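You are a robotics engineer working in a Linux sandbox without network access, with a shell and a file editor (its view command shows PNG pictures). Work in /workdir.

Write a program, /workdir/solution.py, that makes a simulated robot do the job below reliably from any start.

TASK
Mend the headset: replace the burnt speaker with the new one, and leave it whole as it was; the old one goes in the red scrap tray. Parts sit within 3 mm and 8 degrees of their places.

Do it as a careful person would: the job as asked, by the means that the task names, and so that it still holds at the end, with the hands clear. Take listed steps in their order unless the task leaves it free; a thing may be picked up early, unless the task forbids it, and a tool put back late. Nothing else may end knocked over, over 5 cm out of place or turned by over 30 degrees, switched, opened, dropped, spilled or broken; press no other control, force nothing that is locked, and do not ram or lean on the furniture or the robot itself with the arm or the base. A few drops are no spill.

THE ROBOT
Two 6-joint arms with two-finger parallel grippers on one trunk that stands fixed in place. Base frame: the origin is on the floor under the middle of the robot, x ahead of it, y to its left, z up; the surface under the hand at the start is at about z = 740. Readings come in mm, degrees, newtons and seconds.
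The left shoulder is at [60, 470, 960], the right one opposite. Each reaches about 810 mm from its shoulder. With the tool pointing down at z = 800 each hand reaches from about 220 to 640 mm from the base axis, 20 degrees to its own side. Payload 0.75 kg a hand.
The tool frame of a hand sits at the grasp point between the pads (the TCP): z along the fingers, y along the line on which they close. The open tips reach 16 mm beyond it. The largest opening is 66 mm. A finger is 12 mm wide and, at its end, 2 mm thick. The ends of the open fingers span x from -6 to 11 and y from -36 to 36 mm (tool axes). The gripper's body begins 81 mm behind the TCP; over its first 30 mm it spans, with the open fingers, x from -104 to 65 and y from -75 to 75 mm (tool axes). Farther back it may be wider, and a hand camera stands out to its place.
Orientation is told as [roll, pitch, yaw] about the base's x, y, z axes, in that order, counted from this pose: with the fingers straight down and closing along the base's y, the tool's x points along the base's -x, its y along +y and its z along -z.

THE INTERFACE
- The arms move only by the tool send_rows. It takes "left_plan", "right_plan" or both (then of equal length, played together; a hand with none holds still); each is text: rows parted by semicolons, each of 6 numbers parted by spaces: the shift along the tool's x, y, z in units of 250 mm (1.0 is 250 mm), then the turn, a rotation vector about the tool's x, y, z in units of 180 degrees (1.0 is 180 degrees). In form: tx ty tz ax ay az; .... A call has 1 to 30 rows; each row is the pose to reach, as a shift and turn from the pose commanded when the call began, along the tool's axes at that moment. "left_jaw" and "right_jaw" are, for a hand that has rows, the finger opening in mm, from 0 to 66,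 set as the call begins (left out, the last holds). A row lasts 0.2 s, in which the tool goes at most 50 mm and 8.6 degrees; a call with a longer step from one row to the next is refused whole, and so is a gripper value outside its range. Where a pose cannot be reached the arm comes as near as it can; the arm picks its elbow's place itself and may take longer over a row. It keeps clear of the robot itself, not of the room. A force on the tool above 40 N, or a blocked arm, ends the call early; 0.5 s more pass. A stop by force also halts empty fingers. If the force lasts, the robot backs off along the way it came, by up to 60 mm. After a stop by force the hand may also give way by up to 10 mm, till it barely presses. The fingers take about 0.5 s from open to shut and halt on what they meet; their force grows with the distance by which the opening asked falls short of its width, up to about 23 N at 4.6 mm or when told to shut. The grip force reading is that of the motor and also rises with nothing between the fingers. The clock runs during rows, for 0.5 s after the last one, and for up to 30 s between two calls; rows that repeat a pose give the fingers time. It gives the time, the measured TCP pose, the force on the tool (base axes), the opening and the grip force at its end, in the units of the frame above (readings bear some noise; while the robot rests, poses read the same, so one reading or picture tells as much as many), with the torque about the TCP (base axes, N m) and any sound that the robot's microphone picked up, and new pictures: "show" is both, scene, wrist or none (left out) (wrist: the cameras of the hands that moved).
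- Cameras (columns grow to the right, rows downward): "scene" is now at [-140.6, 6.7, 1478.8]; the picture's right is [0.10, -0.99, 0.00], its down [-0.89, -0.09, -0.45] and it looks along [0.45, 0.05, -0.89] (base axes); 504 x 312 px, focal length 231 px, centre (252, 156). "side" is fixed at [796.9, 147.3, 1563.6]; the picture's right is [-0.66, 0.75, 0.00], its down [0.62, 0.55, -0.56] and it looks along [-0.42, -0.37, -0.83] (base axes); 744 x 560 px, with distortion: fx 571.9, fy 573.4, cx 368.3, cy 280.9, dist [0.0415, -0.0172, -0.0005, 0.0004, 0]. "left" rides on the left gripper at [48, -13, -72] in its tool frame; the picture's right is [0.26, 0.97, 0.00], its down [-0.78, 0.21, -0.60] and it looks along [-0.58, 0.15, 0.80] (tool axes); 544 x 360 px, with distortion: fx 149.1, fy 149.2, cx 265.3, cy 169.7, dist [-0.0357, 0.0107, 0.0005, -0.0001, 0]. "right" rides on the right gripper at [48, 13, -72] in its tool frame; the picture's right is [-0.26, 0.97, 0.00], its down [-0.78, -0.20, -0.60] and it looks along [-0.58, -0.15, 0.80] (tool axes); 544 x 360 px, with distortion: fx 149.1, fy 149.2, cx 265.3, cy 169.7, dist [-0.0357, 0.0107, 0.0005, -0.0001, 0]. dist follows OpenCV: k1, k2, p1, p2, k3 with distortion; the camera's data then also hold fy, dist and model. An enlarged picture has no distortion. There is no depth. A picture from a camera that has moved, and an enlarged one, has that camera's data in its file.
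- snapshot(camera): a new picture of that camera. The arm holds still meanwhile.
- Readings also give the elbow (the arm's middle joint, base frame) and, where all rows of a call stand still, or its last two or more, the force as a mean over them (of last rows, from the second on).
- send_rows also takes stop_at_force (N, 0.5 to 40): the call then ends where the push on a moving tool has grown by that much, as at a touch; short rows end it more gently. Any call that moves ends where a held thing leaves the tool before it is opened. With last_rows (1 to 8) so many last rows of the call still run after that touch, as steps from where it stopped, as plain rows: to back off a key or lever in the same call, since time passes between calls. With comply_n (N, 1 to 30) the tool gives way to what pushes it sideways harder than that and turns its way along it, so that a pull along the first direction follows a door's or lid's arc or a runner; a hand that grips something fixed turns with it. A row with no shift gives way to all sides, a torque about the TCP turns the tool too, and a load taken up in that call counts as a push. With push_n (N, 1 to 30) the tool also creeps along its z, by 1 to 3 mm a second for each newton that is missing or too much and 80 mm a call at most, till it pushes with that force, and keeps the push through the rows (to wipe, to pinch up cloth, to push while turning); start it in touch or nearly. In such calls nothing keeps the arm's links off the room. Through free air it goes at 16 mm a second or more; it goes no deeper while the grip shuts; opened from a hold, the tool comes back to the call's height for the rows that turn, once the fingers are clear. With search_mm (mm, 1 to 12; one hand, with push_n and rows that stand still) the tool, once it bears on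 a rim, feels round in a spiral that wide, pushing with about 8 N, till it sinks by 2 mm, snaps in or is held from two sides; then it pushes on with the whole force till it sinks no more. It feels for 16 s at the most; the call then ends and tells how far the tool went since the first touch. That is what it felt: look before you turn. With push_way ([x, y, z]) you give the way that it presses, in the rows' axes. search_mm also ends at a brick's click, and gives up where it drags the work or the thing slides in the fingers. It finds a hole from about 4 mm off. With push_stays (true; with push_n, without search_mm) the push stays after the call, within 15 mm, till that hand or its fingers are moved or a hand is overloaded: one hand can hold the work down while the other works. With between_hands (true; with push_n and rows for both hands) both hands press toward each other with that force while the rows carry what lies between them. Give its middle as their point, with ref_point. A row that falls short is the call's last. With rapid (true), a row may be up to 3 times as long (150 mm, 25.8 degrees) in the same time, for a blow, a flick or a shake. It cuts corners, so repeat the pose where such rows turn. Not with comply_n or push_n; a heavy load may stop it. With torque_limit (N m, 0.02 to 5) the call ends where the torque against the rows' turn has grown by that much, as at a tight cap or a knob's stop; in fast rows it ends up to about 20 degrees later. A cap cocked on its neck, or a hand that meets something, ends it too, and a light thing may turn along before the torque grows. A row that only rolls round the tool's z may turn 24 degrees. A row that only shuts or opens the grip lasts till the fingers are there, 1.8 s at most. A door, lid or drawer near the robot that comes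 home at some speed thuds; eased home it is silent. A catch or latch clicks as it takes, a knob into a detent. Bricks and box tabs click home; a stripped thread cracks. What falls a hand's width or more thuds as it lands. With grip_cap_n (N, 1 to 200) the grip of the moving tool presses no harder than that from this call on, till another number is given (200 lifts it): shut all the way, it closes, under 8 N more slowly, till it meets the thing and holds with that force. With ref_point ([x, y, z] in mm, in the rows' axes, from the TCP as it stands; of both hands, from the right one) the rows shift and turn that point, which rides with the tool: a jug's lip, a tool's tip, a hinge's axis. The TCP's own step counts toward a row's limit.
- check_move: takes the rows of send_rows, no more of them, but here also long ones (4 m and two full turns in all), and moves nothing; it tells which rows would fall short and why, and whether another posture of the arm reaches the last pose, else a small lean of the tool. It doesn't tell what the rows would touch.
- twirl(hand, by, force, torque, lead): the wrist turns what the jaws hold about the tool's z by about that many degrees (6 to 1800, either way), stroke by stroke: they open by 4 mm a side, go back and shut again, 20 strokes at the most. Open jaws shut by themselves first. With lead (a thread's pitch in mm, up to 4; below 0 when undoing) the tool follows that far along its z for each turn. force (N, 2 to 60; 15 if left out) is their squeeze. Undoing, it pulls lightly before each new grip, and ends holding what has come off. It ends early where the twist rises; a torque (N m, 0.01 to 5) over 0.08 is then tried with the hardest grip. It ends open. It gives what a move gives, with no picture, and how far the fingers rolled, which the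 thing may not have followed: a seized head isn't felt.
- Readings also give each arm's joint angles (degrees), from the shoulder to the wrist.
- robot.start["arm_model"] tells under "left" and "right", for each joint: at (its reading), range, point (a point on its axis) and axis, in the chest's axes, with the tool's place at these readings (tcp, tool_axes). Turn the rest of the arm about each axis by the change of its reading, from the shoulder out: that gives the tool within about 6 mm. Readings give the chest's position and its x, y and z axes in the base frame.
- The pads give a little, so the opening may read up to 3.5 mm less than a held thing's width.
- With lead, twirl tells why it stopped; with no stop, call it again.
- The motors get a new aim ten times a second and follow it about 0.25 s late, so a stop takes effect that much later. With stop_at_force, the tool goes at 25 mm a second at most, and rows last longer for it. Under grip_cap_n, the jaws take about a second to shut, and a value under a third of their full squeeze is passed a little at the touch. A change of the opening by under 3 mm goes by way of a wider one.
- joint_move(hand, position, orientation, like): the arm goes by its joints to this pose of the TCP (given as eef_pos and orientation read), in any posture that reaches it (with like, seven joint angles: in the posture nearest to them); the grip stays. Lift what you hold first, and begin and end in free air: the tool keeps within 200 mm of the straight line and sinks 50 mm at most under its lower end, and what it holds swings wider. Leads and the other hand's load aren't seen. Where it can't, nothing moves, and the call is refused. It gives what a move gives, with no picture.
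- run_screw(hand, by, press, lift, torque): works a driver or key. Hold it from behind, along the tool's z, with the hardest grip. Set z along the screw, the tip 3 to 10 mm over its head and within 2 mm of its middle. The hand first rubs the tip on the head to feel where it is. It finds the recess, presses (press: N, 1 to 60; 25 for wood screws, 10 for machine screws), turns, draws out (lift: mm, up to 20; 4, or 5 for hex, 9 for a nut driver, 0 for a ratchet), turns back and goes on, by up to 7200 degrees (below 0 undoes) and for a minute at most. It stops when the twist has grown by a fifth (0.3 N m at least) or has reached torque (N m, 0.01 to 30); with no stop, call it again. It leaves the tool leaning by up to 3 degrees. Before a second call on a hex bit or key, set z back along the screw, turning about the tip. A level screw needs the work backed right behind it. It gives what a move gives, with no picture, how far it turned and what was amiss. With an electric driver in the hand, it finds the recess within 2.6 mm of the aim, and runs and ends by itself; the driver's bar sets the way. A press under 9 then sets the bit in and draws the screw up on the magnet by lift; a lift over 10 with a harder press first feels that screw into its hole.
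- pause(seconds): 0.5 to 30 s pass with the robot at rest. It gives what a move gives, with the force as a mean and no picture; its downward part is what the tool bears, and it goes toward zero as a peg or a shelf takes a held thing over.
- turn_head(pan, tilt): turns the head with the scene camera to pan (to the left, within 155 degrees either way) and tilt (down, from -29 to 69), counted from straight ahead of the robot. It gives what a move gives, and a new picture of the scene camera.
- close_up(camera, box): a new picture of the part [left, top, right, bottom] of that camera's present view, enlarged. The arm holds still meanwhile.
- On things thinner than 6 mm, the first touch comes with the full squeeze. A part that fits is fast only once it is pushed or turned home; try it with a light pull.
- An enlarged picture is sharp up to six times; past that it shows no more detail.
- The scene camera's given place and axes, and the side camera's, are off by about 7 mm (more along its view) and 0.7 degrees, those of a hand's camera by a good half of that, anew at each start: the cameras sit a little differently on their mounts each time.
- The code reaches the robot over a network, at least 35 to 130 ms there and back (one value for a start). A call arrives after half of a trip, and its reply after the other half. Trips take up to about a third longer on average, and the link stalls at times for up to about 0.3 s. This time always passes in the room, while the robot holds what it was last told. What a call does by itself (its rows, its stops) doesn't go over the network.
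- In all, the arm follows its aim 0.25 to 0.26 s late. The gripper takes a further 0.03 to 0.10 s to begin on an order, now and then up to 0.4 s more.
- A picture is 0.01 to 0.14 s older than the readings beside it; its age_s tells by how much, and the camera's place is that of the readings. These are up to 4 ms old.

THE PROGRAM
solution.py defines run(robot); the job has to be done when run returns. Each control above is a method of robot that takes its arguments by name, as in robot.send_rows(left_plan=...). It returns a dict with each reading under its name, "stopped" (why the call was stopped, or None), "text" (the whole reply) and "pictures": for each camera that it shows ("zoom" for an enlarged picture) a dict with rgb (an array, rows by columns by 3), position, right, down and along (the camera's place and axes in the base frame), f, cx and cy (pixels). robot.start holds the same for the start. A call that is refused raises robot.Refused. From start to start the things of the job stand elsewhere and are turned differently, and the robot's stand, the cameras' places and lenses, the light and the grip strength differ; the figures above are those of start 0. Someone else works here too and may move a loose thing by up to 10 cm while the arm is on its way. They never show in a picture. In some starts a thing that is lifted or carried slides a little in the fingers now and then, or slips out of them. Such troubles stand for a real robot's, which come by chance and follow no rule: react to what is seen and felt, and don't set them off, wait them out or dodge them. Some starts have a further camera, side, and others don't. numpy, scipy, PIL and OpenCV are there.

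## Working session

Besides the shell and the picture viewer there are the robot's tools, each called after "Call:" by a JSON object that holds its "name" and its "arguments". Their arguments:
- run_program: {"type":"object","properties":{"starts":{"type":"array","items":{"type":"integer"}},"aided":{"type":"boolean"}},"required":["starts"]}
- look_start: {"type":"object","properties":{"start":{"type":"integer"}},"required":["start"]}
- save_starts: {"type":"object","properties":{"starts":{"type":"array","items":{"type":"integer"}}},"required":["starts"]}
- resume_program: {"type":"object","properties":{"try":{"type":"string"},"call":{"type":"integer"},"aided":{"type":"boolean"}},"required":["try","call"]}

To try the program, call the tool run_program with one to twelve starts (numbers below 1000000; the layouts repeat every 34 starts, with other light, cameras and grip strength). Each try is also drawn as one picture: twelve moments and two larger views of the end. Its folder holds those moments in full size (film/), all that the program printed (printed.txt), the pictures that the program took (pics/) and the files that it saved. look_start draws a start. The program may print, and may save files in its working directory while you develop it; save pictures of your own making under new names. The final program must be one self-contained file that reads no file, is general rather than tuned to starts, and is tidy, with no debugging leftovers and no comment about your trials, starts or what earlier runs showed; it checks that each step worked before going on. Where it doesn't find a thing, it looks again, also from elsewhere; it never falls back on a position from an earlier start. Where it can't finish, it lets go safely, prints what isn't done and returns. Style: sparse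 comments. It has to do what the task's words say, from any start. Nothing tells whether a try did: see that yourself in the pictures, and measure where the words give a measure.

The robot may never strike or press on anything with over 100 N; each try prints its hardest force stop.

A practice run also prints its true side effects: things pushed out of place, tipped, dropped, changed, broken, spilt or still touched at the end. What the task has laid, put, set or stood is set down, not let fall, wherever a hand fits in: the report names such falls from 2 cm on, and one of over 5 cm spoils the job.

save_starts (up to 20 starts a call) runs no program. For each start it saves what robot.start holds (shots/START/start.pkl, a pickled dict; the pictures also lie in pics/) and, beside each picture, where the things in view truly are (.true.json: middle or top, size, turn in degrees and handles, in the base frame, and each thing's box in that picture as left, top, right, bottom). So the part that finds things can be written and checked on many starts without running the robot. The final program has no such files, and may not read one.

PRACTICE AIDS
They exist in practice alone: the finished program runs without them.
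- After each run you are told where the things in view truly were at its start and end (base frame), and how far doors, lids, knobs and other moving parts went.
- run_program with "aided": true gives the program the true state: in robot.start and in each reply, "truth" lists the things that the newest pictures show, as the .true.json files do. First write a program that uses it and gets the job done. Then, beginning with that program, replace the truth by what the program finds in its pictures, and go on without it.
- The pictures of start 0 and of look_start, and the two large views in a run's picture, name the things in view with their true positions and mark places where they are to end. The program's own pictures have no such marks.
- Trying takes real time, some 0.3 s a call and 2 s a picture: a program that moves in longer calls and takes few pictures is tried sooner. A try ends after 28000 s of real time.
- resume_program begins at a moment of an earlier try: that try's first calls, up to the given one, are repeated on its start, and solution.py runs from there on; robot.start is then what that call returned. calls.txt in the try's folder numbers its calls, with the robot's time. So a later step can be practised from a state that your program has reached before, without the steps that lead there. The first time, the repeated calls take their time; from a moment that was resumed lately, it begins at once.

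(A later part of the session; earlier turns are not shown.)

```bash
cd /workdir && cat src/a_base.py src/d_parts.py
```

```text
"""Mend a headset: open the dead cup, swap its speaker and build the cup up again.

All places are in the board's frame (mm): the origin lies under the middle of the dead cup, x points to the
headband and z is the height over the floor. The hand cameras tell where the fingers truly are in that frame.
"""
import collections
import contextlib
import copy
import itertools
import time

import cv2
import numpy as np
from scipy.ndimage import gaussian_filter1d
from scipy.spatial.transform import Rotation

UP = np.array([0., 0., 1.])
DOWN = np.diag([-1., 1., -1.])
BOARD_Z = 751.
TABLE_Z = 740.
BOARD_RGB = np.array([90., 129., 150.])
Pose = collections.namedtuple('Pose', 'p R')
HERE = Pose(np.zeros(3), np.eye(3))


class Trouble(Exception):
    pass


# ---------------------------------------------------------------- geometry

def vec(*v):
    return np.array(v, float)


def norm(v):
    return float(np.linalg.norm(v))


def unit(v):
    return v / (np.linalg.norm(v, axis=-1, keepdims=True) + 1e-12)


def rot(degrees):
    return cv2.Rodrigues(np.radians(np.asarray(degrees, float)))[0]


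def rotvec(R):
    return Rotation.from_matrix(R).as_rotvec(degrees=True)


def heading(angle):
    return vec(np.cos(np.radians(angle)), np.sin(np.radians(angle)), 0)


def bearing(v):
    return float(np.degrees(np.arctan2(v[1], v[0])))


def wrap(angle, period=360.):
    return (angle + period / 2) % period - period / 2


def angle_between(a, b):
    return float(np.degrees(np.arctan2(norm(np.cross(a, b)), a @ b)))


def swing(a, b):
    """The least rotation that takes direction a to direction b."""
    return rot(unit(np.cross(a, b)) * angle_between(a, b))


def level(R):
    """The tilt that this orientation has, and the yaw that is left."""
    tilt = swing(UP, R[:, 2])
    return tilt, bearing((tilt.T @ R)[:, 0])


def compose(a, b):
    return Pose(a.p + a.R @ b.p, a.R @ b.R)


def inverse(a):
    return Pose(-a.R.T @ a.p, a.R.T)


def shifted(pose, step):
    return Pose(pose.p + pose.R @ step, pose.R)


def tool(yaw, lean=0.):
    """Fingers down, the camera looking toward yaw, the tips leaning that way by lean."""
    return rot([0, 0, yaw]) @ rot([0, -lean, 0]) @ DOWN


def orthonormal(M):
    u, _, v = np.linalg.svd(np.asarray(M, float))
    return u @ v


def jacobian(fun, x, step=1e-3):
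    r = fun(x)
    return r, np.stack([(fun(x + d) - r) / step for d in np.eye(len(x)) * step], -1)


def robust_fit(fun, x, mean, info, scale, sigma=1., rounds=5):
    """Gauss-Newton with Cauchy weights and a Gaussian prior; gives the estimate and its information."""
    for _ in range(rounds):
        r, J = jacobian(fun, x)
        w = 1 / (1 + (r / scale) ** 2) / sigma ** 2
        H = J.T * w @ J + info
        x = x - np.linalg.solve(H, J.T * w @ r + info @ (x - mean))
    return x, H


# ---------------------------------------------------------------- pictures

class View:
    """A picture with its camera; p and R place the camera in whatever frame is in use."""

    def __init__(self, pic, gain=None):
        rgb = np.asarray(pic['rgb'])[..., :3].astype(np.float32)
        if gain is None:
            board = rgb[is_board(rgb)]
            gain = BOARD_RGB / np.median(board, 0) if len(board) > 2000 else np.ones(3)
        self.gain, self.rgb = gain, rgb * np.float32(gain)
        self.size = vec(self.rgb.shape[1], self.rgb.shape[0])
        self.f = vec(pic['f'], pic.get('fy', pic['f']))
        self.c = vec(pic['cx'], pic['cy'])
        self.dist = np.array(pic.get('dist', np.zeros(5)), float)
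        self.p = np.array(pic['position'], float)
        self.R = orthonormal(np.transpose([pic['right'], pic['down'], pic['along']]))
        self.free = np.ones(self.rgb.shape[:2], np.float32)
        self.blurred = {}

    def tones(self, blur):
        if blur not in self.blurred:
            self.blurred[blur] = np.log((cv2.GaussianBlur(self.rgb, (0, 0), blur) if blur else self.rgb) + 20)
        return self.blurred[blur]

    def scale(self, P):
        """Pixels per millimetre there."""
        return self.f[0] / max((P - self.p) @ self.R[:, 2], 30)

    def at(self, p, R):
        other = copy.copy(self)
        other.p, other.R = p, R
        return other

    def within(self, pose):
        return self.at(pose.R.T @ (self.p - pose.p), pose.R.T @ self.R)

    def pixel(self, c):
        depth = np.maximum(c[..., 2], np.hypot(c[..., 0], c[..., 1]) / 3 + 1e-6)
        x, y = c[..., 0] / depth, c[..., 1] / depth
        k1, k2, p1, p2, k3 = self.dist
        r = x * x + y * y
        g = 1 + r * (k1 + r * (k2 + r * k3))
        u = x * g + 2 * p1 * x * y + p2 * (r + 2 * x * x)
        v = y * g + p1 * (r + 2 * y * y) + 2 * p2 * x * y
        return np.stack([u, v], -1) * self.f + self.c

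    def project(self, P):
        return self.pixel((P - self.p) @ self.R)

    def rays(self, uv):
        K = np.array([[self.f[0], 0, self.c[0]], [0, self.f[1], self.c[1]], [0, 0, 1]])
        xy = cv2.undistortPoints(np.array(uv, float).reshape(-1, 1, 2), K, self.dist).reshape(-1, 2)
        return unit(np.c_[xy, np.ones(len(xy))] @ self.R.T)

    def on_plane(self, uv, z):
        d = self.rays(uv)
        return self.p + d * ((z - self.p[2]) / d[:, 2])[:, None]

    def shows(self, uv):
        return (sample(self.free, uv) > .99) & (uv > 3).all(-1) & (uv < self.size - 4).all(-1)

    def box(self, P):
        """The part of the picture to enlarge for these points."""
        uv = self.project(P)
        half = np.clip(((np.ptp(uv, axis=0) / 2 + 3) / self.size).max(), 1 / 12, .5) * self.size
        middle = np.clip((uv.min(0) + uv.max(0)) / 2, half, self.size - half)
        return [int(round(v)) for v in np.r_[middle - half, middle + half]]

    def cover(self, points, margin=2):
        """Mark the outline of these points as hidden."""
        hull = cv2.convexHull(self.project(points).round().astype(np.int32))
        cv2.fillConvexPoly(self.free, hull, 0)
        cv2.polylines(self.free, [hull], True, 0, 2 * margin + 1)

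    def normals(self, edges):
        uv = self.project(edges[:, 0])
        along = self.project(edges[:, 0] + .1 * edges[:, 1]) - uv
        out = self.project(edges[:, 0] + .1 * edges[:, 2]) - uv
        n = unit(np.c_[along[:, 1], -along[:, 0]])
        return uv, n * np.where((n * out).sum(1) < 0, -1, 1)[:, None]


def sample(image, uv):
    xy = np.asarray(uv, np.float32).reshape(-1, 2)
    grid = np.resize(xy, (len(xy) // 1024 + 1, min(len(xy) + 1, 1024), 2))
    out = cv2.remap(image, grid, None, cv2.INTER_LINEAR, borderMode=cv2.BORDER_REPLICATE)
    return out.reshape((-1,) + image.shape[2:])[:len(xy)].reshape(np.shape(uv)[:-1] + image.shape[2:])


def contrast(drop, tints):
    """A drop in colour along each edge's tint; without a tint any change counts."""
    return np.where(tints.any(-1), (drop * tints).sum(-1), np.sqrt((drop * drop).mean(-1)))


def find_steps(image, uv, n, span, blur=1., tints=None):
    """Where the image drops most along each normal, and by how much."""
    t = np.arange(-span - 3 * blur, span + 3 * blur + .01, .5)
    across = np.c_[-n[:, 1], n[:, 0]]
    line = uv[:, None] + n[:, None] * t[None, :, None]
    profile = sum(sample(image, line + k * across[:, None]) for k in (-1, 0, 1)) / 3
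    drop = -gaussian_filter1d(profile, 2 * blur, axis=1, order=1, mode='nearest') * 5 * blur
    if tints is not None:
        drop = contrast(drop, tints[:, None])
    peak = np.zeros_like(drop)
    peak[:, 1:-1] = drop[:, 1:-1] * ((drop[:, 1:-1] >= drop[:, :-2]) & (drop[:, 1:-1] > drop[:, 2:]))
    peak = peak.clip(0) * (abs(t) <= span)
    k = (peak * np.exp(-.5 * (t / span) ** 2)).argmax(1).clip(1, len(t) - 2)
    i = np.arange(len(k))
    a, b, c = drop[i, k - 1], drop[i, k], drop[i, k + 1]
    shift = t[k] + (.25 * (a - c) / np.minimum(a - 2 * b + c, -1e-6)).clip(-.5, .5)
    return uv + n * shift[:, None], peak[i, k]


# Edges are arrays [point, direction along, direction out of the side where the image is higher].

def segment(a, b, out, count):
    a, b = vec(*a), vec(*b)
    t = (np.arange(count)[:, None] + .5) / count
    return np.stack(np.broadcast_arrays(a + (b - a) * t, unit(b - a), vec(*out)), 1)


def rectangle(middle, size, yaw, counts, sign=1):
    R, parts = rot([0, 0, yaw]), []
    for k, count in enumerate(counts):
        out, along = R[:, k], R[:, 1 - k] * (size[1 - k] / 2 - 2)
        for s in (-1, 1):
            mid = vec(*middle) + s * out * size[k] / 2
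            parts.append(segment(mid - along, mid + along, sign * s * out, count))
    return np.concatenate(parts)


def circle(middle, radius, count, sign=1):
    a = np.arange(count) * 2 * np.pi / count
    u = np.c_[np.cos(a), np.sin(a), 0 * a]
    return np.stack([u * radius + middle, np.cross(UP, u), sign * u], 1)


def blueness(rgb):
    return rgb[..., 2] - rgb[..., 0]


def is_board(rgb):
    return (blueness(rgb) > .22 * rgb[..., 2]) & (rgb[..., 2] > 40) & (rgb[..., 1] > rgb[..., 0])


# ---------------------------------------------------------------- the look of the parts

ANY, DARK, RED, ORANGE, BLUE = (0, 0, 0), (0, 0, -1), (1, -1, 0), (1, 0, -1), (0, -2, 2)
SPOKES = circle(0, 1, 72)[:, 0]
CORNERS = 23. * np.array([(1, 1, 0), (-1, 1, 0), (-1, -1, 0), (1, -1, 0)])
RACK_HOLES = np.outer((-60, -20, 20, 60), (0, 1, 0))
GRILLE = np.array([n * heading(90 + 360 * k / n) for n in (6, 12, 18) for k in range(n)])
PIN_GRIP = 6.
Solid = collections.namedtuple('Solid', 'profile tint hollow at', defaults=(ANY, False, HERE))
Lines = collections.namedtuple('Lines', 'edges tint', defaults=(ANY,))
Circles = collections.namedtuple('Circles', 'radius z middles tint', defaults=(np.zeros((1, 3)), ANY))

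# A shape lists turned solids (corners r, z about the part's middle) and circles on them, the upper ones first.
ARC = SPOKES[:19:2, :2]
CUSHION = np.r_[(ARC ** .64 * (8.15, 14) + (35.85, -1))[2:], ARC ** .72 * (-8.15, 13) + (35.85, 0), [(43.8, 4)]]
PAD = [Solid(CUSHION, ANY, True),
       Solid(np.concatenate([CUSHION] + [ARC ** .5 * (s, -12.5) + (35.85, -.5) for s in (-8.15, 8.15)]), ANY, True)]
PAD_ON_CUP = [Solid(np.r_[CUSHION, [(27.5, .5)]], ANY, True)]
SCREEN = [Solid([(27.25, 3.5), (27.25, -3.3)], RED)]
GASKET = [Solid([(23.2, 3.5), (23.1, -3.6), (16.65, 2.5), (16.65, 3.4)], ORANGE, True)]
SPEAKER = [Circles(7.55, 6.6), Circles(17.4, 7), Solid([(18.2, 6.55), (20, 5.3), (19.9, -.9)])]
PIN, HELD_PIN = ([Circles(3.82, z + 9.4), Solid([(3.85, z + 9.4), (4.45, z + 8.6), (4.42, z + .5)]),
                  Solid([(1.95, z + .5), (1.9, z - 7.9), (1, z - 9.35)])] for z in (0, -PIN_GRIP))
LAID, FLIPPED = Pose(vec(-5, 0, 0), rot([0, 90, 0])), Pose(5 * UP, rot([0, 180, 0]))
LYING_PIN, FLIPPED_PIN = ([PIN[k]._replace(at=at) for k in order] for at, order in ((LAID, (1, 2)), (FLIPPED, (2, 1))))
PLATE = [Circles(1.53, 6, GRILLE), Solid([(25.25, 5.75), (25.5, -3.4)]), Circles(3, -3.45, CORNERS),
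         Solid([(39.05, -3.75), (39.05, -5.6)], BLUE)]
RACK_TOP = [Circles(3.15, 0, RACK_HOLES), Circles(2.35, -1.2, RACK_HOLES, DARK),
            Lines(rectangle((0, 0, 0), (22, 142), 0, (100, 12)))]
CUP = [Circles(2.25, -.3, CORNERS), Circles(28.05, 0), Circles(41.5, 0)]
CUP_BODY = [Solid([(43, 0), (43, -10)])]
CRADLE = [Solid([(46.85, 4.5), (46.85, -4.5)], ORANGE)]


def pin_heads(middles):
    return [Circles(3.82, 9.4, middles)] + [PIN[1]._replace(at=shifted(HERE, p)) for p in middles]


def silhouette(solid, view):
    """The outline of a solid, seen in the frame of its part; it is then covered in the view."""
    profile, view = np.array(solid.profile, float), view.within(solid.at)
    rings, middle = SPOKES[:, None] * profile[:, :1] + UP * profile[:, 1:], UP * profile[:, 1].mean()
    points = rings.reshape(-1, 3)
    lines = [points[cv2.convexHull(np.float32(view.project(points)), returnPoints=False)[:, 0]]]
    if solid.hollow:
        sight = profile @ (1, 1j) - (SPOKES @ view.p + 1j * view.p[2])[:, None]
        angle = np.angle(sight / sight.mean(1, keepdims=True)) * np.sign((view.p - middle)[2])
        lines.append(rings[np.arange(len(rings)), angle.argmin(1)])
    edges, outlines = [], []
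    for line, out in zip(lines, ((1, 1, 1), (-1, -1, 0))):
        line = line[np.arange(-1, len(line))]
        uv = view.project(line)
        way = np.r_[0, np.linalg.norm(np.diff(uv, axis=0), axis=1).cumsum()]
        count = int(np.clip(way[-1] / 5, 12, 80))
        at = (np.arange(count) + .5) * way[-1] / count
        P, ahead = (np.transpose([np.interp(at + d, way, c) for c in line.T]) for d in (0, .01))
        edge = np.stack([P, unit(ahead - P), unit((P - middle) * out)], 1)[view.shows(view.project(P))]
        edges.append(edge @ solid.at.R.T + np.outer((1, 0, 0), solid.at.p))
        outlines.append(uv.round().astype(np.int32))
    cv2.fillPoly(view.free, outlines, 0)
    cv2.polylines(view.free, outlines, True, 0, 2)
    return np.concatenate(edges)


def trace(shape, view, pose, front=()):
    """The edges of a part that the parts in front leave in view (in its own frame), and their tints."""
    free = view.free.copy()
    for pieces, at in list(front) + [(shape, pose)]:
        found, local = [], view.within(at)
        local.free = free
        for piece in pieces:
            if isinstance(piece, Solid):
                edges = silhouette(piece, local)
            elif isinstance(piece, Lines):
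                edges = piece.edges[local.shows(local.project(piece.edges[:, 0]))]
            else:
                # Blur makes tiny holes look smaller than they are.
                radius = piece.radius - (piece.radius < 2) * 1.2 / max(view.scale(at.p), 2.5)
                count = int(np.clip(radius * view.scale(at.p) * 1.2, 6, 72))
                edges = np.tile(circle(UP * piece.z, radius, count), (len(piece.middles), 1, 1))
                edges[:, 0] += np.repeat(piece.middles, count, 0)
                edges = edges[local.shows(local.project(edges[:, 0])) & (local.p[2] > piece.z + 5)]
            found.append((edges, np.tile(vec(*piece.tint), (len(edges), 1))))
    return [np.concatenate(part) for part in zip(*found)]


def moved(pose, x):
    return Pose(pose.p + x[:3], rot(x[3:]) @ pose.R)


def scan(shape, view, pose, steps, grain, front=()):
    """How well the picture matches the part after each of these small moves."""
    edges, tints = trace(shape, view, pose, front)
    if len(edges) < 10:
        return np.zeros(len(steps))
    keep = np.linspace(0, len(edges) - 1, min(len(edges), 120)).astype(int)
    n = view.within(pose).normals(edges[keep])[1]
    uv, J = jacobian(lambda x: view.within(moved(pose, x)).project(edges[keep, 0]), np.zeros(6))
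    uv = uv + np.moveaxis(J @ steps.T, -1, 0)
    blur = max(.7, .4 * grain * view.scale(pose.p))
    image = view.tones(round(blur * 2) / 2)
    drop = contrast(sample(image, uv - 1.3 * blur * n) - sample(image, uv + 1.3 * blur * n), tints[keep])
    return (np.tanh(drop / .25) * view.shows(uv)).sum(1) / max(len(keep), 30)


def settle(shape, view, pose, doubt, x, front=()):
    """Fit a part to the picture from the move x on; gives its pose and the share of its edges that were found."""
    info, scale = np.diag(doubt ** -2), view.scale(pose.p)
    for span in np.maximum(vec(1.6, 1, .6, .4) * scale, 1.5):
        edges, tints = trace(shape, view, moved(pose, x), front)
        if len(edges) < 15:
            return pose, 0.
        uv, n = view.within(moved(pose, x)).normals(edges)
        seen, drop = find_steps(view.tones(0), uv, n, span, max(1, span / 6), tints)
        ok = (drop > .06) & view.shows(seen)
        if ok.sum() < 8:
            return pose, 0.

        def miss(y):
            return ((view.within(moved(pose, y)).project(edges[ok, 0]) - seen[ok]) * n[ok]).sum(1)
        x, _ = robust_fit(miss, x, 0 * x, info, span / 3, max(.5, span / 5) * np.sqrt(ok.sum() / 20), 3)
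    return moved(pose, x), (abs(miss(x)) < max(.8, .25 * scale)).sum() / len(edges)


def grid(reach, grain):
    axes = [np.linspace(-r, r, 2 * int(round(r / g)) + 1) * (r > g / 2) for r, g in zip(reach, grain)]
    return np.stack(np.meshgrid(*axes), -1).reshape(-1, len(reach))


def peaks(steps, score, count, apart):
    for _ in range(count):
        best = steps[score.argmax()]
        yield best
        score = np.where(np.linalg.norm(steps - best, axis=1) < apart, -1, score)


def fit(shape, view, pose, doubt, front=(), grain=None):
    """Like settle, from a guess that is off by up to twice the doubt (mm and degrees)."""
    doubt = vec(*doubt)
    side = max(1., doubt[:2].max() / 3)
    steps = grid(2 * doubt, grain or (side, side, 4, 90, 90, 4))
    score = scan(shape, view, pose, steps, side, front) - .005 * ((steps / doubt) ** 2).sum(1)
    fits = []
    for x in peaks(steps, score, 3, 2.5 * side):
        fits.append(settle(shape, view, pose, doubt, x, front))
        if fits[-1][1] > .85:
            break
    return max(fits, key=lambda result: result[1])


def ground(P):
    return np.where(on_board(P), BOARD_Z, TABLE_Z)


def resting(P, height):
    """The ways in which a part may lie there: flat, or tipped over the board's edge."""
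    yield Pose(vec(P[0], P[1], ground(P) + height / 2), np.eye(3))
    out = abs(P[:2] - BOARD_MIDDLE[:2]) - BOARD_SIZE / 2
    if -20 < out.max() < 35:
        k = out.argmax()
        axis = np.cross(UP, np.eye(3)[k] * np.sign(P[k] - BOARD_MIDDLE[k]))
        for tilt in (18, 38):
            yield Pose(vec(P[0], P[1], TABLE_Z + height / 2 + tilt / 6), rot(axis * tilt))


def toned(part, view, pose, steps=np.zeros((1, 3))):
    """After each of these shifts, whether the picture is white there if the part is, and not if it is dark."""
    ring = (SPOKES[::6] * part.radius * .72 + UP * (part.height / 2 if part.lie is None else 1.5)) @ pose.R.T + pose.p
    rgb = sample(view.rgb, view.project(ring + steps[:, None]))
    return part.tone * (np.quantile(2 * rgb.min(-1) - rgb.max(-1), .3, 1) - 85) >= 0


def search(part, view, poses):
    """Where the picture may show the part, within 20 mm of these poses, with the share of its edges found there."""
    shifts, found = grid((20, 20, 0, 0, 0, 0), (2.5,) * 6), []
    for pose in poses:
        if view.shows(view.project(pose.p)) and view.scale(pose.p) > .45:
            steps = shifts[toned(part, view, pose, shifts[:, :3])]
            for turned in part.turned(pose) * (len(steps) > 0):
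                score = scan(part.shape, view, turned, steps, 2.5)
                found.append((score.max(), moved(turned, steps[score.argmax()])))
    best = []
    for _, pose in sorted(found, key=lambda result: -result[0]):
        if len(best) < 14 and sum(norm(view.project(pose.p) - view.project(p)) < 6 for p, _ in best) < 3:
            best.append(pose)
    return [fit(part.shape, view, pose, part.doubt(2.5)) for pose in best]


def find_tray(view, middle, half):
    """The middle of the tray's floor and how sure that is."""
    rgb, seen, P = overhead(view, middle, np.add(half, 50), BOARD_Z + 9, .5)
    votes = np.where(rgb[..., 0] > 1.7 * rgb[..., 1:].max(-1) + 25, 1, -1) * seen.astype(np.float32)
    offsets, best = grid((66, 66), (2, 2)), (0, None)
    for yaw in range(0, 90, 10):
        square = abs(offsets @ rot([0, 0, yaw])[:2, :2]).max(1).reshape(67, 67)
        kernel = ((square < 44) * 1. - ((square > 48) & (square < 58))).astype(np.float32)
        score = cv2.filter2D(votes, -1, kernel / abs(kernel).sum(), borderType=cv2.BORDER_CONSTANT)
        if score.max() > best[0]:
            best = score.max(), P.reshape(-1, 3)[score.argmax()]
    if best[0] < .4:
        return None, 0
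    floor = ground(best[1]) + 4
    return view.on_plane(view.project(best[1]), floor + 5)[0] - 5 * UP, best[0]
```

```bash
cd /workdir && sed -n 1,480p src/f_job.py
```

```text
# ---------------------------------------------------------------- the job

# How far (mm and degrees) a known thing may seem off after a long move, and after a short one.
WIDE, NARROW = vec(3, 3, 3, 2, 2, 2.5), vec(.8, .8, .8, .5, .5, .6)
STAND_OFF = 20.
STEEP = 48.


class Lost(Trouble):
    def __str__(self):
        return 'a part is not in the fingers, or not where it was thought to be'


class Job:
    def __init__(self, robot):
        self.robot = robot
        self.hands = [Hand(robot, side) for side in ('left', 'right')]
        self.cup, self.rack = Pose(UP * CUP_Z, np.eye(3)), Pose(RACK, np.eye(3))
        self.pad = Part('ear pad', PAD, 44, 26, 13 * UP, 13, 16, 32, 2, snaps=True, tone=-1, fair=.4, good=.63)
        self.screen = Part('dust screen', SCREEN, 27.5, 7, 10 * UP, 6, 55, 66, -1.8, snaps=True)
        self.pins = [Part('pin', PIN, 4.5, 19, corner + 2.5 * UP, 9.7, 9, 18, 3.7, snaps=True, spins=True,
                          tone=1, fair=.58, good=.93, within=.6)
                     for corner in CORNERS]
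        self.plate = Part('plate', PLATE, 39, 12, 6 * UP, 10.5, 51, 62, 0, turns=(0, -60, 60), within=.6)
        self.gasket = Part('gasket', GASKET, 23, 7, 7 * UP, 4.5, 46, 57, -1.5, ahead=.9)
        self.old = Part('burnt speaker', SPEAKER, 20, 14, UP, 6, 40, 51, 1.2, spins=True, tone=-1)
        self.new = Part('new speaker', SPEAKER, 20, 14, UP, 6, 40, 51, 1.2, spins=True, tone=1)
        self.new.where = 'unknown'
        for pin in self.pins:
            pin.forms = [pin.like(shape=LYING_PIN, height=9, hold=-3.7, snaps=False, spins=False, lie=0,
                                  turns=range(0, 360, 30)),
                         pin.like(shape=FLIPPED_PIN, height=9, hold=-2, snaps=False)]
        self.parts = [self.pad, self.screen, *self.pins, self.plate, self.gasket, self.old, self.new]
        self.head = self.head_turn = self.tray = self.holding = self.held = self.last_place = None
        self.slots, self.perch, self.searches = {}, vec(1, 1, 14), 0
        self.approach, self.misses = None, []

    # ------------------------------------------------------------ what is where

    def seat(self, part):
        return shifted(self.cup, part.seat)

    def slot(self, pin):
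        return shifted(self.rack, RACK_HOLES[self.slots[pin]])

    def things(self, but=None):
        blocks = [(*self.cup.p[:2], 41.5, self.cup.p[2])]
        if self.tray is not None:
            blocks += [(*(self.tray + 50 * u)[:2], 9, self.tray[2] + 16) for u in SPOKES[::3]]
        for part in self.parts:
            if part is self.plate and part is not but:
                x, y, _, top = part.block()
                blocks += [(x, y, 25.5, top), (x, y, 39, top - 9.5)]
            elif part is not but and part.where not in ('unknown', 'upset'):
                blocks.append(part.block())
        return np.r_[HEADSET, blocks]

    def blocks(self, but=None):
        return np.r_[self.things(but), RACK_BLOCKS]

    def look(self, hand, afresh=False):
        """Let the hand learn where it is; if in doubt, first from higher up, where it sees more."""
        def look():
            return hand.look(self.things(self.holding), self.holding and self.holding.rim(self.held))
        view, (p, R) = look(), hand.pose()
        if (afresh or hand.agree < AGREED) and p[2] < 850:
            hand.go(vec(*p[:2], 880), R, straight=True)
            look()
            self.rack = Pose(RACK + UP, np.eye(3))
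            self.set_cup(Pose(UP * (CUP_Z + 2), np.eye(3)))
            hand.go(p + 10 * UP, R)
            view = look()
        return view

    def set_cup(self, pose):
        self.cup = pose
        for part in self.parts:
            if part.where in ('cup', 'rack'):
                part.pose = self.seat(part) if part.where == 'cup' else self.slot(part)

    def see_cup(self, view, doubt, front=()):
        """Measure the cup by its face, or by the plate on it."""
        front = list(front)
        for part in self.parts:
            if part.where == 'cup' and part is not self.plate:
                front.append((part.shape[:2] if part in self.pins else part.shape, part.pose))
            elif part.where == 'cup':
                pose, share = fit(PLATE, view, part.pose, doubt, front)
                pose = shifted(pose, -part.seat)
                break
        else:
            pose, share = fit(CUP, view, self.cup, doubt, front)
        if share > .5:
            self.set_cup(pose)
        return share > .5

    def see_cradle(self, view, front):
        pose, share = fit(CRADLE, view, Pose(self.cup.p - self.perch, np.eye(3)), (2.5, 2.5, 2.5, .4, .4, .1),
                          [*front, (CUP_BODY, self.cup)])
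        return pose.p if share > .6 else None

    def track_cup(self, view, _, front):
        """Under a wide part the cup is hidden, but the cradle in which it lies is not."""
        cradle = self.see_cradle(view, front)
        if cradle is not None:
            self.set_cup(Pose(cradle + self.perch, self.cup.R))
        return cradle is not None

    def see_rack(self, view, doubt, front=()):
        pins = [pin for pin in self.pins if pin.where == 'rack']
        shape = pin_heads(RACK_HOLES[[self.slots[pin] for pin in pins]]) + RACK_TOP
        pose, share = fit(shape, view, self.rack, doubt * vec(.7, 1, .7, .4, .4, .4), front)
        if share > .5:
            self.rack = pose
            for pin in pins:
                pin.pose = self.slot(pin)
        return share > .5

    def hole_filled(self, view, pin):
        middle = self.slot(pin).p
        hole, around = (np.median(sample(view.rgb[..., 0], view.project(middle + SPOKES * r))) for r in (1, 3.9))
        return hole > .65 * around

    def rests(self, part, P):
        """The ways in which a part may lie about there: on the cup, against it or beside it; a pin, on anything."""
        if part.radius < 5:
            blocks = self.blocks()
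            tops = np.sort(np.r_[ground(P + 20 * SPOKES[::18]), blocks[np.linalg.norm(blocks[:, :2] - P[:2], axis=1) < blocks[:, 2] + 20, 3]])
            for top in tops[np.diff(tops, prepend=0) > 4]:
                yield Pose(vec(P[0], P[1], top + part.height / 2), np.eye(3))
            return
        away = (P - self.cup.p) * (1, 1, 0)
        top = max([other.block()[3] for other in self.parts if other.where == 'cup'] + [self.cup.p[2]])
        if norm(away) < 45:
            for sunk in (0, 8):
                yield Pose(vec(P[0], P[1], top + part.height / 2 - sunk), np.eye(3))
        if 35 < norm(away) < 45 + part.radius:
            yield Pose(vec(P[0], P[1], (top + BOARD_Z + part.height) / 2), rot(np.cross(UP, unit(away)) * 22))
        if norm(away) > 25 + part.radius:
            yield from resting(P, part.height)

    def plausible(self, part, view, pose):
        """Whether that is no other thing: it stands free, in plain view, and is as white or as dark as the part."""
        others = np.array([HEADSET[1]] + [other.block() for other in self.parts if other is not part and (
            other.where in ('loose', 'rack') or other.where == 'cup' and other.radius == part.radius)])
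        others = others[(others[:, 2] < 5) | (part.radius > 5)]
        apart = np.linalg.norm(others[:, :2] - pose.p[:2], axis=1)
        if part.radius < 5:
            tops = view.project(others[:, [0, 1, 3]] - 4.5 * UP)
            apart = np.linalg.norm(tops - view.project(pose.p), axis=1) / view.scale(pose.p)
        plain = view.shows(view.project(part.rim(pose))).mean() > .6 and toned(part, view, pose)[0]
        return (apart > .6 * (others[:, 2] + part.radius)).all() and (plain or part.where != 'unknown')

    def match(self, part, view, near):
        """Fit a loose part whose tilt and turn are not well known; gives the share of its edges found, and its pose."""
        guesses = [near]
        for p, R in self.rests(part, near.p):
            guesses.append(Pose(view.on_plane(view.project(near.p), p[2])[0], R @ rot([0, 0, level(near.R)[1]])))
        best = 0, near
        for guess in itertools.chain(*zip(*map(part.turned, guesses))):
            pose, share = fit(part.shape, view, guess, part.doubt(4))
            share -= angle_between(pose.R[:, 2], guess.R[:, 2]) / 250
            if share > best[0] + .02 and self.plausible(part, view, pose):
                best = share, pose
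            if best[0] > part.good:
                break
        return best

    def identify(self, part, view):
        share, pose = self.match(part, view, part.pose)
        if share > part.fair:
            part.pose = pose
        return share > part.fair

    def hunt(self, forms, view, zoom, middle, half):
        """Search a view for these forms of a part, and check the likeliest places in enlarged pictures."""
        found, tried, results = [], [], [(forms[0].fair, None, None)]
        for form in forms:
            turn = rot([0, 0, level(form.pose.R)[1]])
            poses = [Pose(p, R @ turn) for cell in grid(half, (40, 40))
                     for p, R in self.rests(form, np.r_[cell + middle[:2], 0])]
            found += [(share, pose) for pose, share in search(form, view, poses)
                      if share > .35 and self.plausible(form, view, pose)]
        for _, pose in sorted(found, key=lambda result: -result[0]):
            if len(tried) < 4 and all(norm(view.project(pose.p) - uv) > 15 * view.scale(pose.p) for uv in tried):
                tried.append(view.project(pose.p))
                close = zoom(forms[0].rim(pose, 12))
                results += [(*self.match(form, close, pose), form) for form in forms]
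                if max(result[0] for result in results) > forms[0].good - .08:
                    break
        _, pose, form = max(results, key=lambda result: result[0])
        if form:
            form.pose, form.where = pose, 'loose'
        return form

    def in_cup(self, hand, pin):
        """Whether a loose pin stands in its hole of the cup."""
        view = hand.zoom(pin.rim(self.seat(pin), 26))
        self.see_cup(view, WIDE)
        pose, share = fit(PIN[:2], view, shifted(self.seat(pin), 4 * UP), (.8, .8, 3.5, 6, 6, .1))
        if share > .62 and toned(pin, view, pose)[0]:
            pin.where, pin.pose = 'loose', pose
            return True
        return False

    def in_hole(self, hand, view, pin):
        """Whether a lost pin stands in its hole, in the rack or in the cup."""
        pin.where, pin.pose = 'rack', self.slot(pin)
        if view.shows(view.project(pin.pose.p)) and self.measure(hand, pin):
            return True
        pin.where = 'unknown'
        return view.shows(view.project(self.seat(pin).p)) and self.in_cup(hand, pin)

    def head_zoom(self, P):
        view = View(self.robot.close_up(camera='scene', box=self.head.box(P))['pictures']['zoom'], self.head.gain)
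        return view.at(self.head.p, self.head_turn @ view.R)

    def overviews(self, head=True):
        """Pictures of the whole workplace with a way to enlarge them: from the head, then from the hands."""
        self.withdraw()
        for y in (-200, 110) * head:
            yield self.head_zoom(vec(-25, y, BOARD_Z) + SPOKES * (160, 200, 0)), self.head_zoom
        for hand, y in zip(self.hands[::-1] * 2, (-270, 190, -100, 30)):
            self.travel(hand, self.station(hand, vec(-20, y, 0)))
            yield self.look(hand), hand.zoom

    def locate(self, part, hand=None):
        """Find the part, right way up or upset: first about its last place, each time from elsewhere."""
        forms, is_pin = [part, *part.forms], part in self.pins

        def found(*field):
            form = self.hunt(forms, *field)
            if form:
                part.where, part.upset = 'loose' if form is part else 'upset', form
            return form
        for form in forms:
            form.where = 'unknown'
        for _ in range(4 * bool(hand)):
            self.searches += 1
            self.travel(hand, self.station(hand, self.last_place + 35 * heading(137 * self.searches), 835))
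            view = self.look(hand)
            if is_pin and self.in_hole(hand, view, part) or found(view, hand.zoom, self.last_place, (120, 120)):
                return
        if not any(found(view, zoom, vec(-10, -40, 0), (200, 360)) for view, zoom in self.overviews(not is_pin)):
            raise Trouble('the %s is nowhere to be seen' % part.name)

    def locate_tray(self):
        for view, _ in self.overviews():
            tray, _ = find_tray(view, (0, -40), (200, 400))
            if tray is not None:
                self.tray = tray
                return
        raise Trouble('the scrap tray is nowhere to be seen')

    def survey(self):
        self.withdraw()
        for pan, tilt in ((0, 60), (0, 50), (15, 55), (-15, 55), (0, 40)):
            view = View(self.robot.turn_head(pan=pan, tilt=tilt)['pictures']['scene'])
            found = find_board(view)
            if found:
                break
        else:
            raise Trouble('the board with the headset is nowhere to be seen')
        board, self.head = found
        self.head_turn = self.head.R @ view.R.T
        for hand in self.hands:
            hand.board = board
        self.locate_tray()
        self.locate(self.new)

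    # ------------------------------------------------------------ moving about

    def station(self, hand, P, z=860):
        """A pose high over this place."""
        arm = (P - hand.shoulder()) * (1, 1, 0)
        return Pose((hand.shoulder() + unit(arm) * min(norm(arm), 1400 - z)) * (1, 1, 0) + z * UP, tool(bearing(arm)))

    def withdraw(self, but=None):
        for hand, side in zip(self.hands, (1, -1)):
            if hand.out and hand is not but:
                p, R = hand.pose()
                if p[2] < 850:
                    hand.go(vec(p[0], p[1], 850), R, straight=True)
                hand.go(*compose(inverse(hand.board), Pose(vec(300, side * 430, 930), tool(-15 * side))))
                hand.out = False

    def enter(self, hand, P):
        """Bring a hand from its rest to the board, and let it learn where it is."""
        self.withdraw(but=hand)
        hand.out = True
        for x, y in ((0, 0), (-50, 0), (30, 60), (30, -60)):
            if not hand.known:
                hand.go(*self.station(hand, vec(x, y, 0), 920))
                if hand.calibrate():
                    self.look(hand)
        if not hand.known:
            raise Trouble('the %s hand does not see the board' % hand.side)
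        hand.go(*self.station(hand, P))
        self.look(hand)

    def check_hold(self, hand):
        part = self.holding
        if part:
            part.pose = compose(hand.pose(), self.held)
            self.last_place = part.pose.p
            if hand.dropped or hand.gap < .5 * part.width:
                raise Lost

    def travel(self, hand, pose):
        """Go there over whatever lies between, no higher than need be."""
        if not hand.out:
            self.enter(hand, pose.p)
        start, q = hand.pose(), hand.reach(*pose)
        if norm((pose.p - start.p)[:2]) > 10 or norm(rotvec(pose.R @ start.R.T)) > 12:
            count = int(max(norm(pose.p - start.p) / 160, abs(q - hand.q).max() / 70)) + 1
            path = [hand.pose(hand.q + (q - hand.q) * t) for t in np.linspace(0, 1, 6 * count + 1)]
            points = hand_points(hand.gap)
            if self.holding:
                points = np.r_[points, self.holding.rim(self.held)]
            P = np.concatenate([points @ R.T + p * (1, 1, 0) for p, R in path])
            blocks = self.blocks(self.holding)
            near = np.linalg.norm(P[:, None, :2] - blocks[:, :2], axis=-1) < blocks[:, 2] + 10
            z = (np.where(near, blocks[:, 3], BOARD_Z + 19).max(1) - P[:, 2]).max() + 13
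            if start.p[2] < z - 3:
                self.rise(hand, [z - start.p[2]])
            for p, R in path[6::6]:
                hand.go(vec(*p[:2], max(z, pose.p[2], min(p[2], z + 25))), R)
                self.check_hold(hand)
        if norm(hand.pose().p - pose.p) > 3:
            hand.go(*pose)
            self.check_hold(hand)

    def stand_off(self, hand, pose):
        self.travel(hand, Pose(pose.p + STAND_OFF * hand.slant(*pose), pose.R))

    def close_in(self, hand, target, within, judge=lambda: True):
        """Come down on the target from the stand-off till it is met, as long as judge sees and measures it."""
        def miss():
            (p, R), now = target(), hand.pose(hand.landed)
            lead = shifted(self.held, -UP * self.holding.height / 2).p if self.holding else 0 * UP
            return p + (R - now.R) @ lead - now.p, norm(rotvec(R @ now.R.T))
        slant, hand.heard = hand.slant(*target()), ''
        for attempt in range(8):
            step, turn = miss()
            if norm((step + STAND_OFF * slant) * (1, 1, .5)) > 2 or turn > 1:
                hand.go(target().p + STAND_OFF * slant, target().R)
            hand.go(target().p + 11 * slant, target().R)
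            if hand.reply['stopped'] and not self.holding:
                raise Lost
            seen = judge()
            if seen and miss()[1] > 2.5 and attempt < 2:
                continue
            if seen:
                for height in (5, 0):
                    hand.glide(miss()[0] + height * slant)
                seen = judge()
            if seen and norm(miss()[0][:2]) < within * (1 + attempt / 4) or attempt and not seen:
                break
        self.check_hold(hand)
        return seen

    def lower(self, hand, z, step=4, most=4):
        """Go on straight down to that height, or till the hand is held up by most; gives what is left to go."""
        due, led = hand.pose(hand.landed).p[2], 0
        soft = np.clip(norm((hand.pose().p - hand.shoulder())[:2]) / 560, .5, 1)
        while True:
            left, lag = hand.pose().p[2] - z, hand.pose().p[2] - due
            if left < .8 or lag > most * soft or 'snap' in hand.heard:
                break
            drop = max(left / np.ceil(left / step / soft), 1.2)
            lead = 1.15 * (lag + drop) * (lag > 2.2 * soft)
            hand.glide((led - lead) * hand.give() - drop * UP, loaded=lead + led > 0)
            due, led = due - drop, lead
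        self.check_hold(hand)
        return left

    def rise(self, hand, heights):
        p, R = hand.pose()
        for height in heights:
            stuck = hand.go(p + height * UP, R, straight=True)[2] < -11
            self.check_hold(hand)
            if stuck and self.holding and hand.pose().p[2] < p[2] + 10:
                raise Lost

    def work(self, hand, pose, way, limit):
        """Pull (way 1) or push (-1) toward the pose, ever harder, till it is reached or a catch gives."""
        force = 1.
        while force < limit:
            z = hand.pose().p[2]
            if ('pop' if way > 0 else 'snap') in hand.heard or (z - pose.p[2]) * way > -.5:
                break
            miss = hand.go(vec(*pose.p[:2], z + 1.8 * way), pose.R, force=-way * force)
            force = max(0, force - way * miss[2])
            self.check_hold(hand)
        hand.go(vec(*pose.p[:2], hand.pose().p[2]), pose.R, force=0)
        return force < limit or ('pop' if way > 0 else 'snap') in hand.heard

    # ------------------------------------------------------------ taking and putting

    def plan(self, part, goal):
        here, there = (efforts(self.hands, part, pose, self.blocks(part)) for pose in (part.pose, goal))
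        for hand, yaw in self.misses[1:]:
            here[self.hands.index(hand)] += 3 * np.exp(-(wrap(YAWS - yaw) / 30) ** 2)
        return choose(self.hands, part, goal, here + askew(part, 180), there)

    def plan_swing(self, part, upset):
        """A grip with the tips leaning back, from which the upset part can be swung up."""
        here = efforts(self.hands, upset, upset.pose, self.blocks()) + askew(upset, 360)
        leans = np.degrees(np.arcsin(holds(upset)[1][:, :1, 0, 2]))
        there = ((leans + 20).clip(0) / 6) ** 2 + 0 * here
        if part in self.pins:
            there += efforts(self.hands, part, self.slot(part), self.blocks()).min((1, 2), keepdims=True)
        return choose(self.hands, upset, upset.pose, here, there - there.min())

    def measure(self, hand, part, doubt=WIDE):
        """Fit the part where it should be, in a close picture."""
        if part.where == 'rack':
            view = hand.zoom(part.rim(margin=26))
            return self.see_rack(view, doubt) and self.hole_filled(view, part)
        if part.where != 'cup':
            in_hole = part in self.pins and norm((part.pose.p - self.seat(part).p)[:2]) < 5 and self.in_cup(hand, part)
            return in_hole or self.identify(part, hand.zoom(part.rim(margin=12)))
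        view = hand.zoom(part.rim(margin=26 if part in self.pins else max(48 - part.radius, 12)))
        if part is self.pad:
            pose, share = fit(PAD_ON_CUP, view, part.pose, doubt * (1, 1, 1, 1, 1, .1))
            if share > .45:
                self.set_cup(Pose(shifted(pose, -part.seat).p, self.cup.R))
            return share > .45
        seen = self.see_cup(view, doubt)
        if part is self.plate:
            return seen
        if part in self.pins:
            pose, share = fit(PIN[1:2], view, part.pose, (.6, .6, 1.8 if part.tugs else .4, 1, 1, .1))
        else:
            pose, share = fit(part.shape, view, part.pose, (2, 2, 2, 1.5, 1.5, .1))
        if share > .4:
            part.pose = Pose(pose.p, part.pose.R)
        return share > .4 and (seen or part not in self.pins)

    def pick(self, part, plan):
        """Take the part as planned and draw it clear; gives the hand and the part's goal."""
        def over():
            p, R = compose(part.pose, inverse(grip.held))
            return Pose(vec(p[0], p[1], part.block()[3] + 3.5), R)
        for _ in range(5):
            grip, before = plan(), part.pose
            hand = grip.hand
            if hand is None or grip.cost > 150:
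                raise Trouble('no hand gets at the %s' % part.name)
            self.approach = hand, bearing(-over().R[:, 0])
            self.stand_off(hand, over())
            if abs(hand.gap - part.opening) > 2:
                hand.grip(part.opening)
            self.look(hand)
            if not self.measure(hand, part):
                raise Lost
            if norm(part.pose.p - before.p) < 9 and norm(rotvec(part.pose.R @ before.R.T)) < 7:
                break
        if part.radius > 5:
            self.close_in(hand, over, 1.2)
        elif not self.close_in(hand, over, .9, lambda: self.measure(hand, part, NARROW) or self.measure(hand, part)):
            raise Lost
        # The pad is held best with the inner finger down on the screen.
        deeper = 3 * (part is self.pad and norm((part.pose.p - self.cup.p)[:2]) < 10) + (part.lie is not None)
        if self.lower(hand, compose(part.pose, inverse(grip.held)).p[2] - deeper) > 2.5 + deeper:
            raise Lost
        if part in self.pins and self.measure(hand, part, 2 * NARROW):
            if abs(compose(inverse(hand.pose()), part.pose).p - grip.held.p)[0] > 2.2:
                raise Lost
        if part in self.pins:
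            # A pin in its hole cannot give way, so the hand must centre itself on it first.
            hand.grip(0, 6)
        hand.grip(0, 25 if part.snaps else 15, 7)
        if not part.width - 4 < hand.gap < part.width + 3:
            raise Lost
        self.approach, self.misses = None, []
        self.holding, loose = part, part.where == 'loose'
        self.held = compose(inverse(hand.pose()), part.pose)
```

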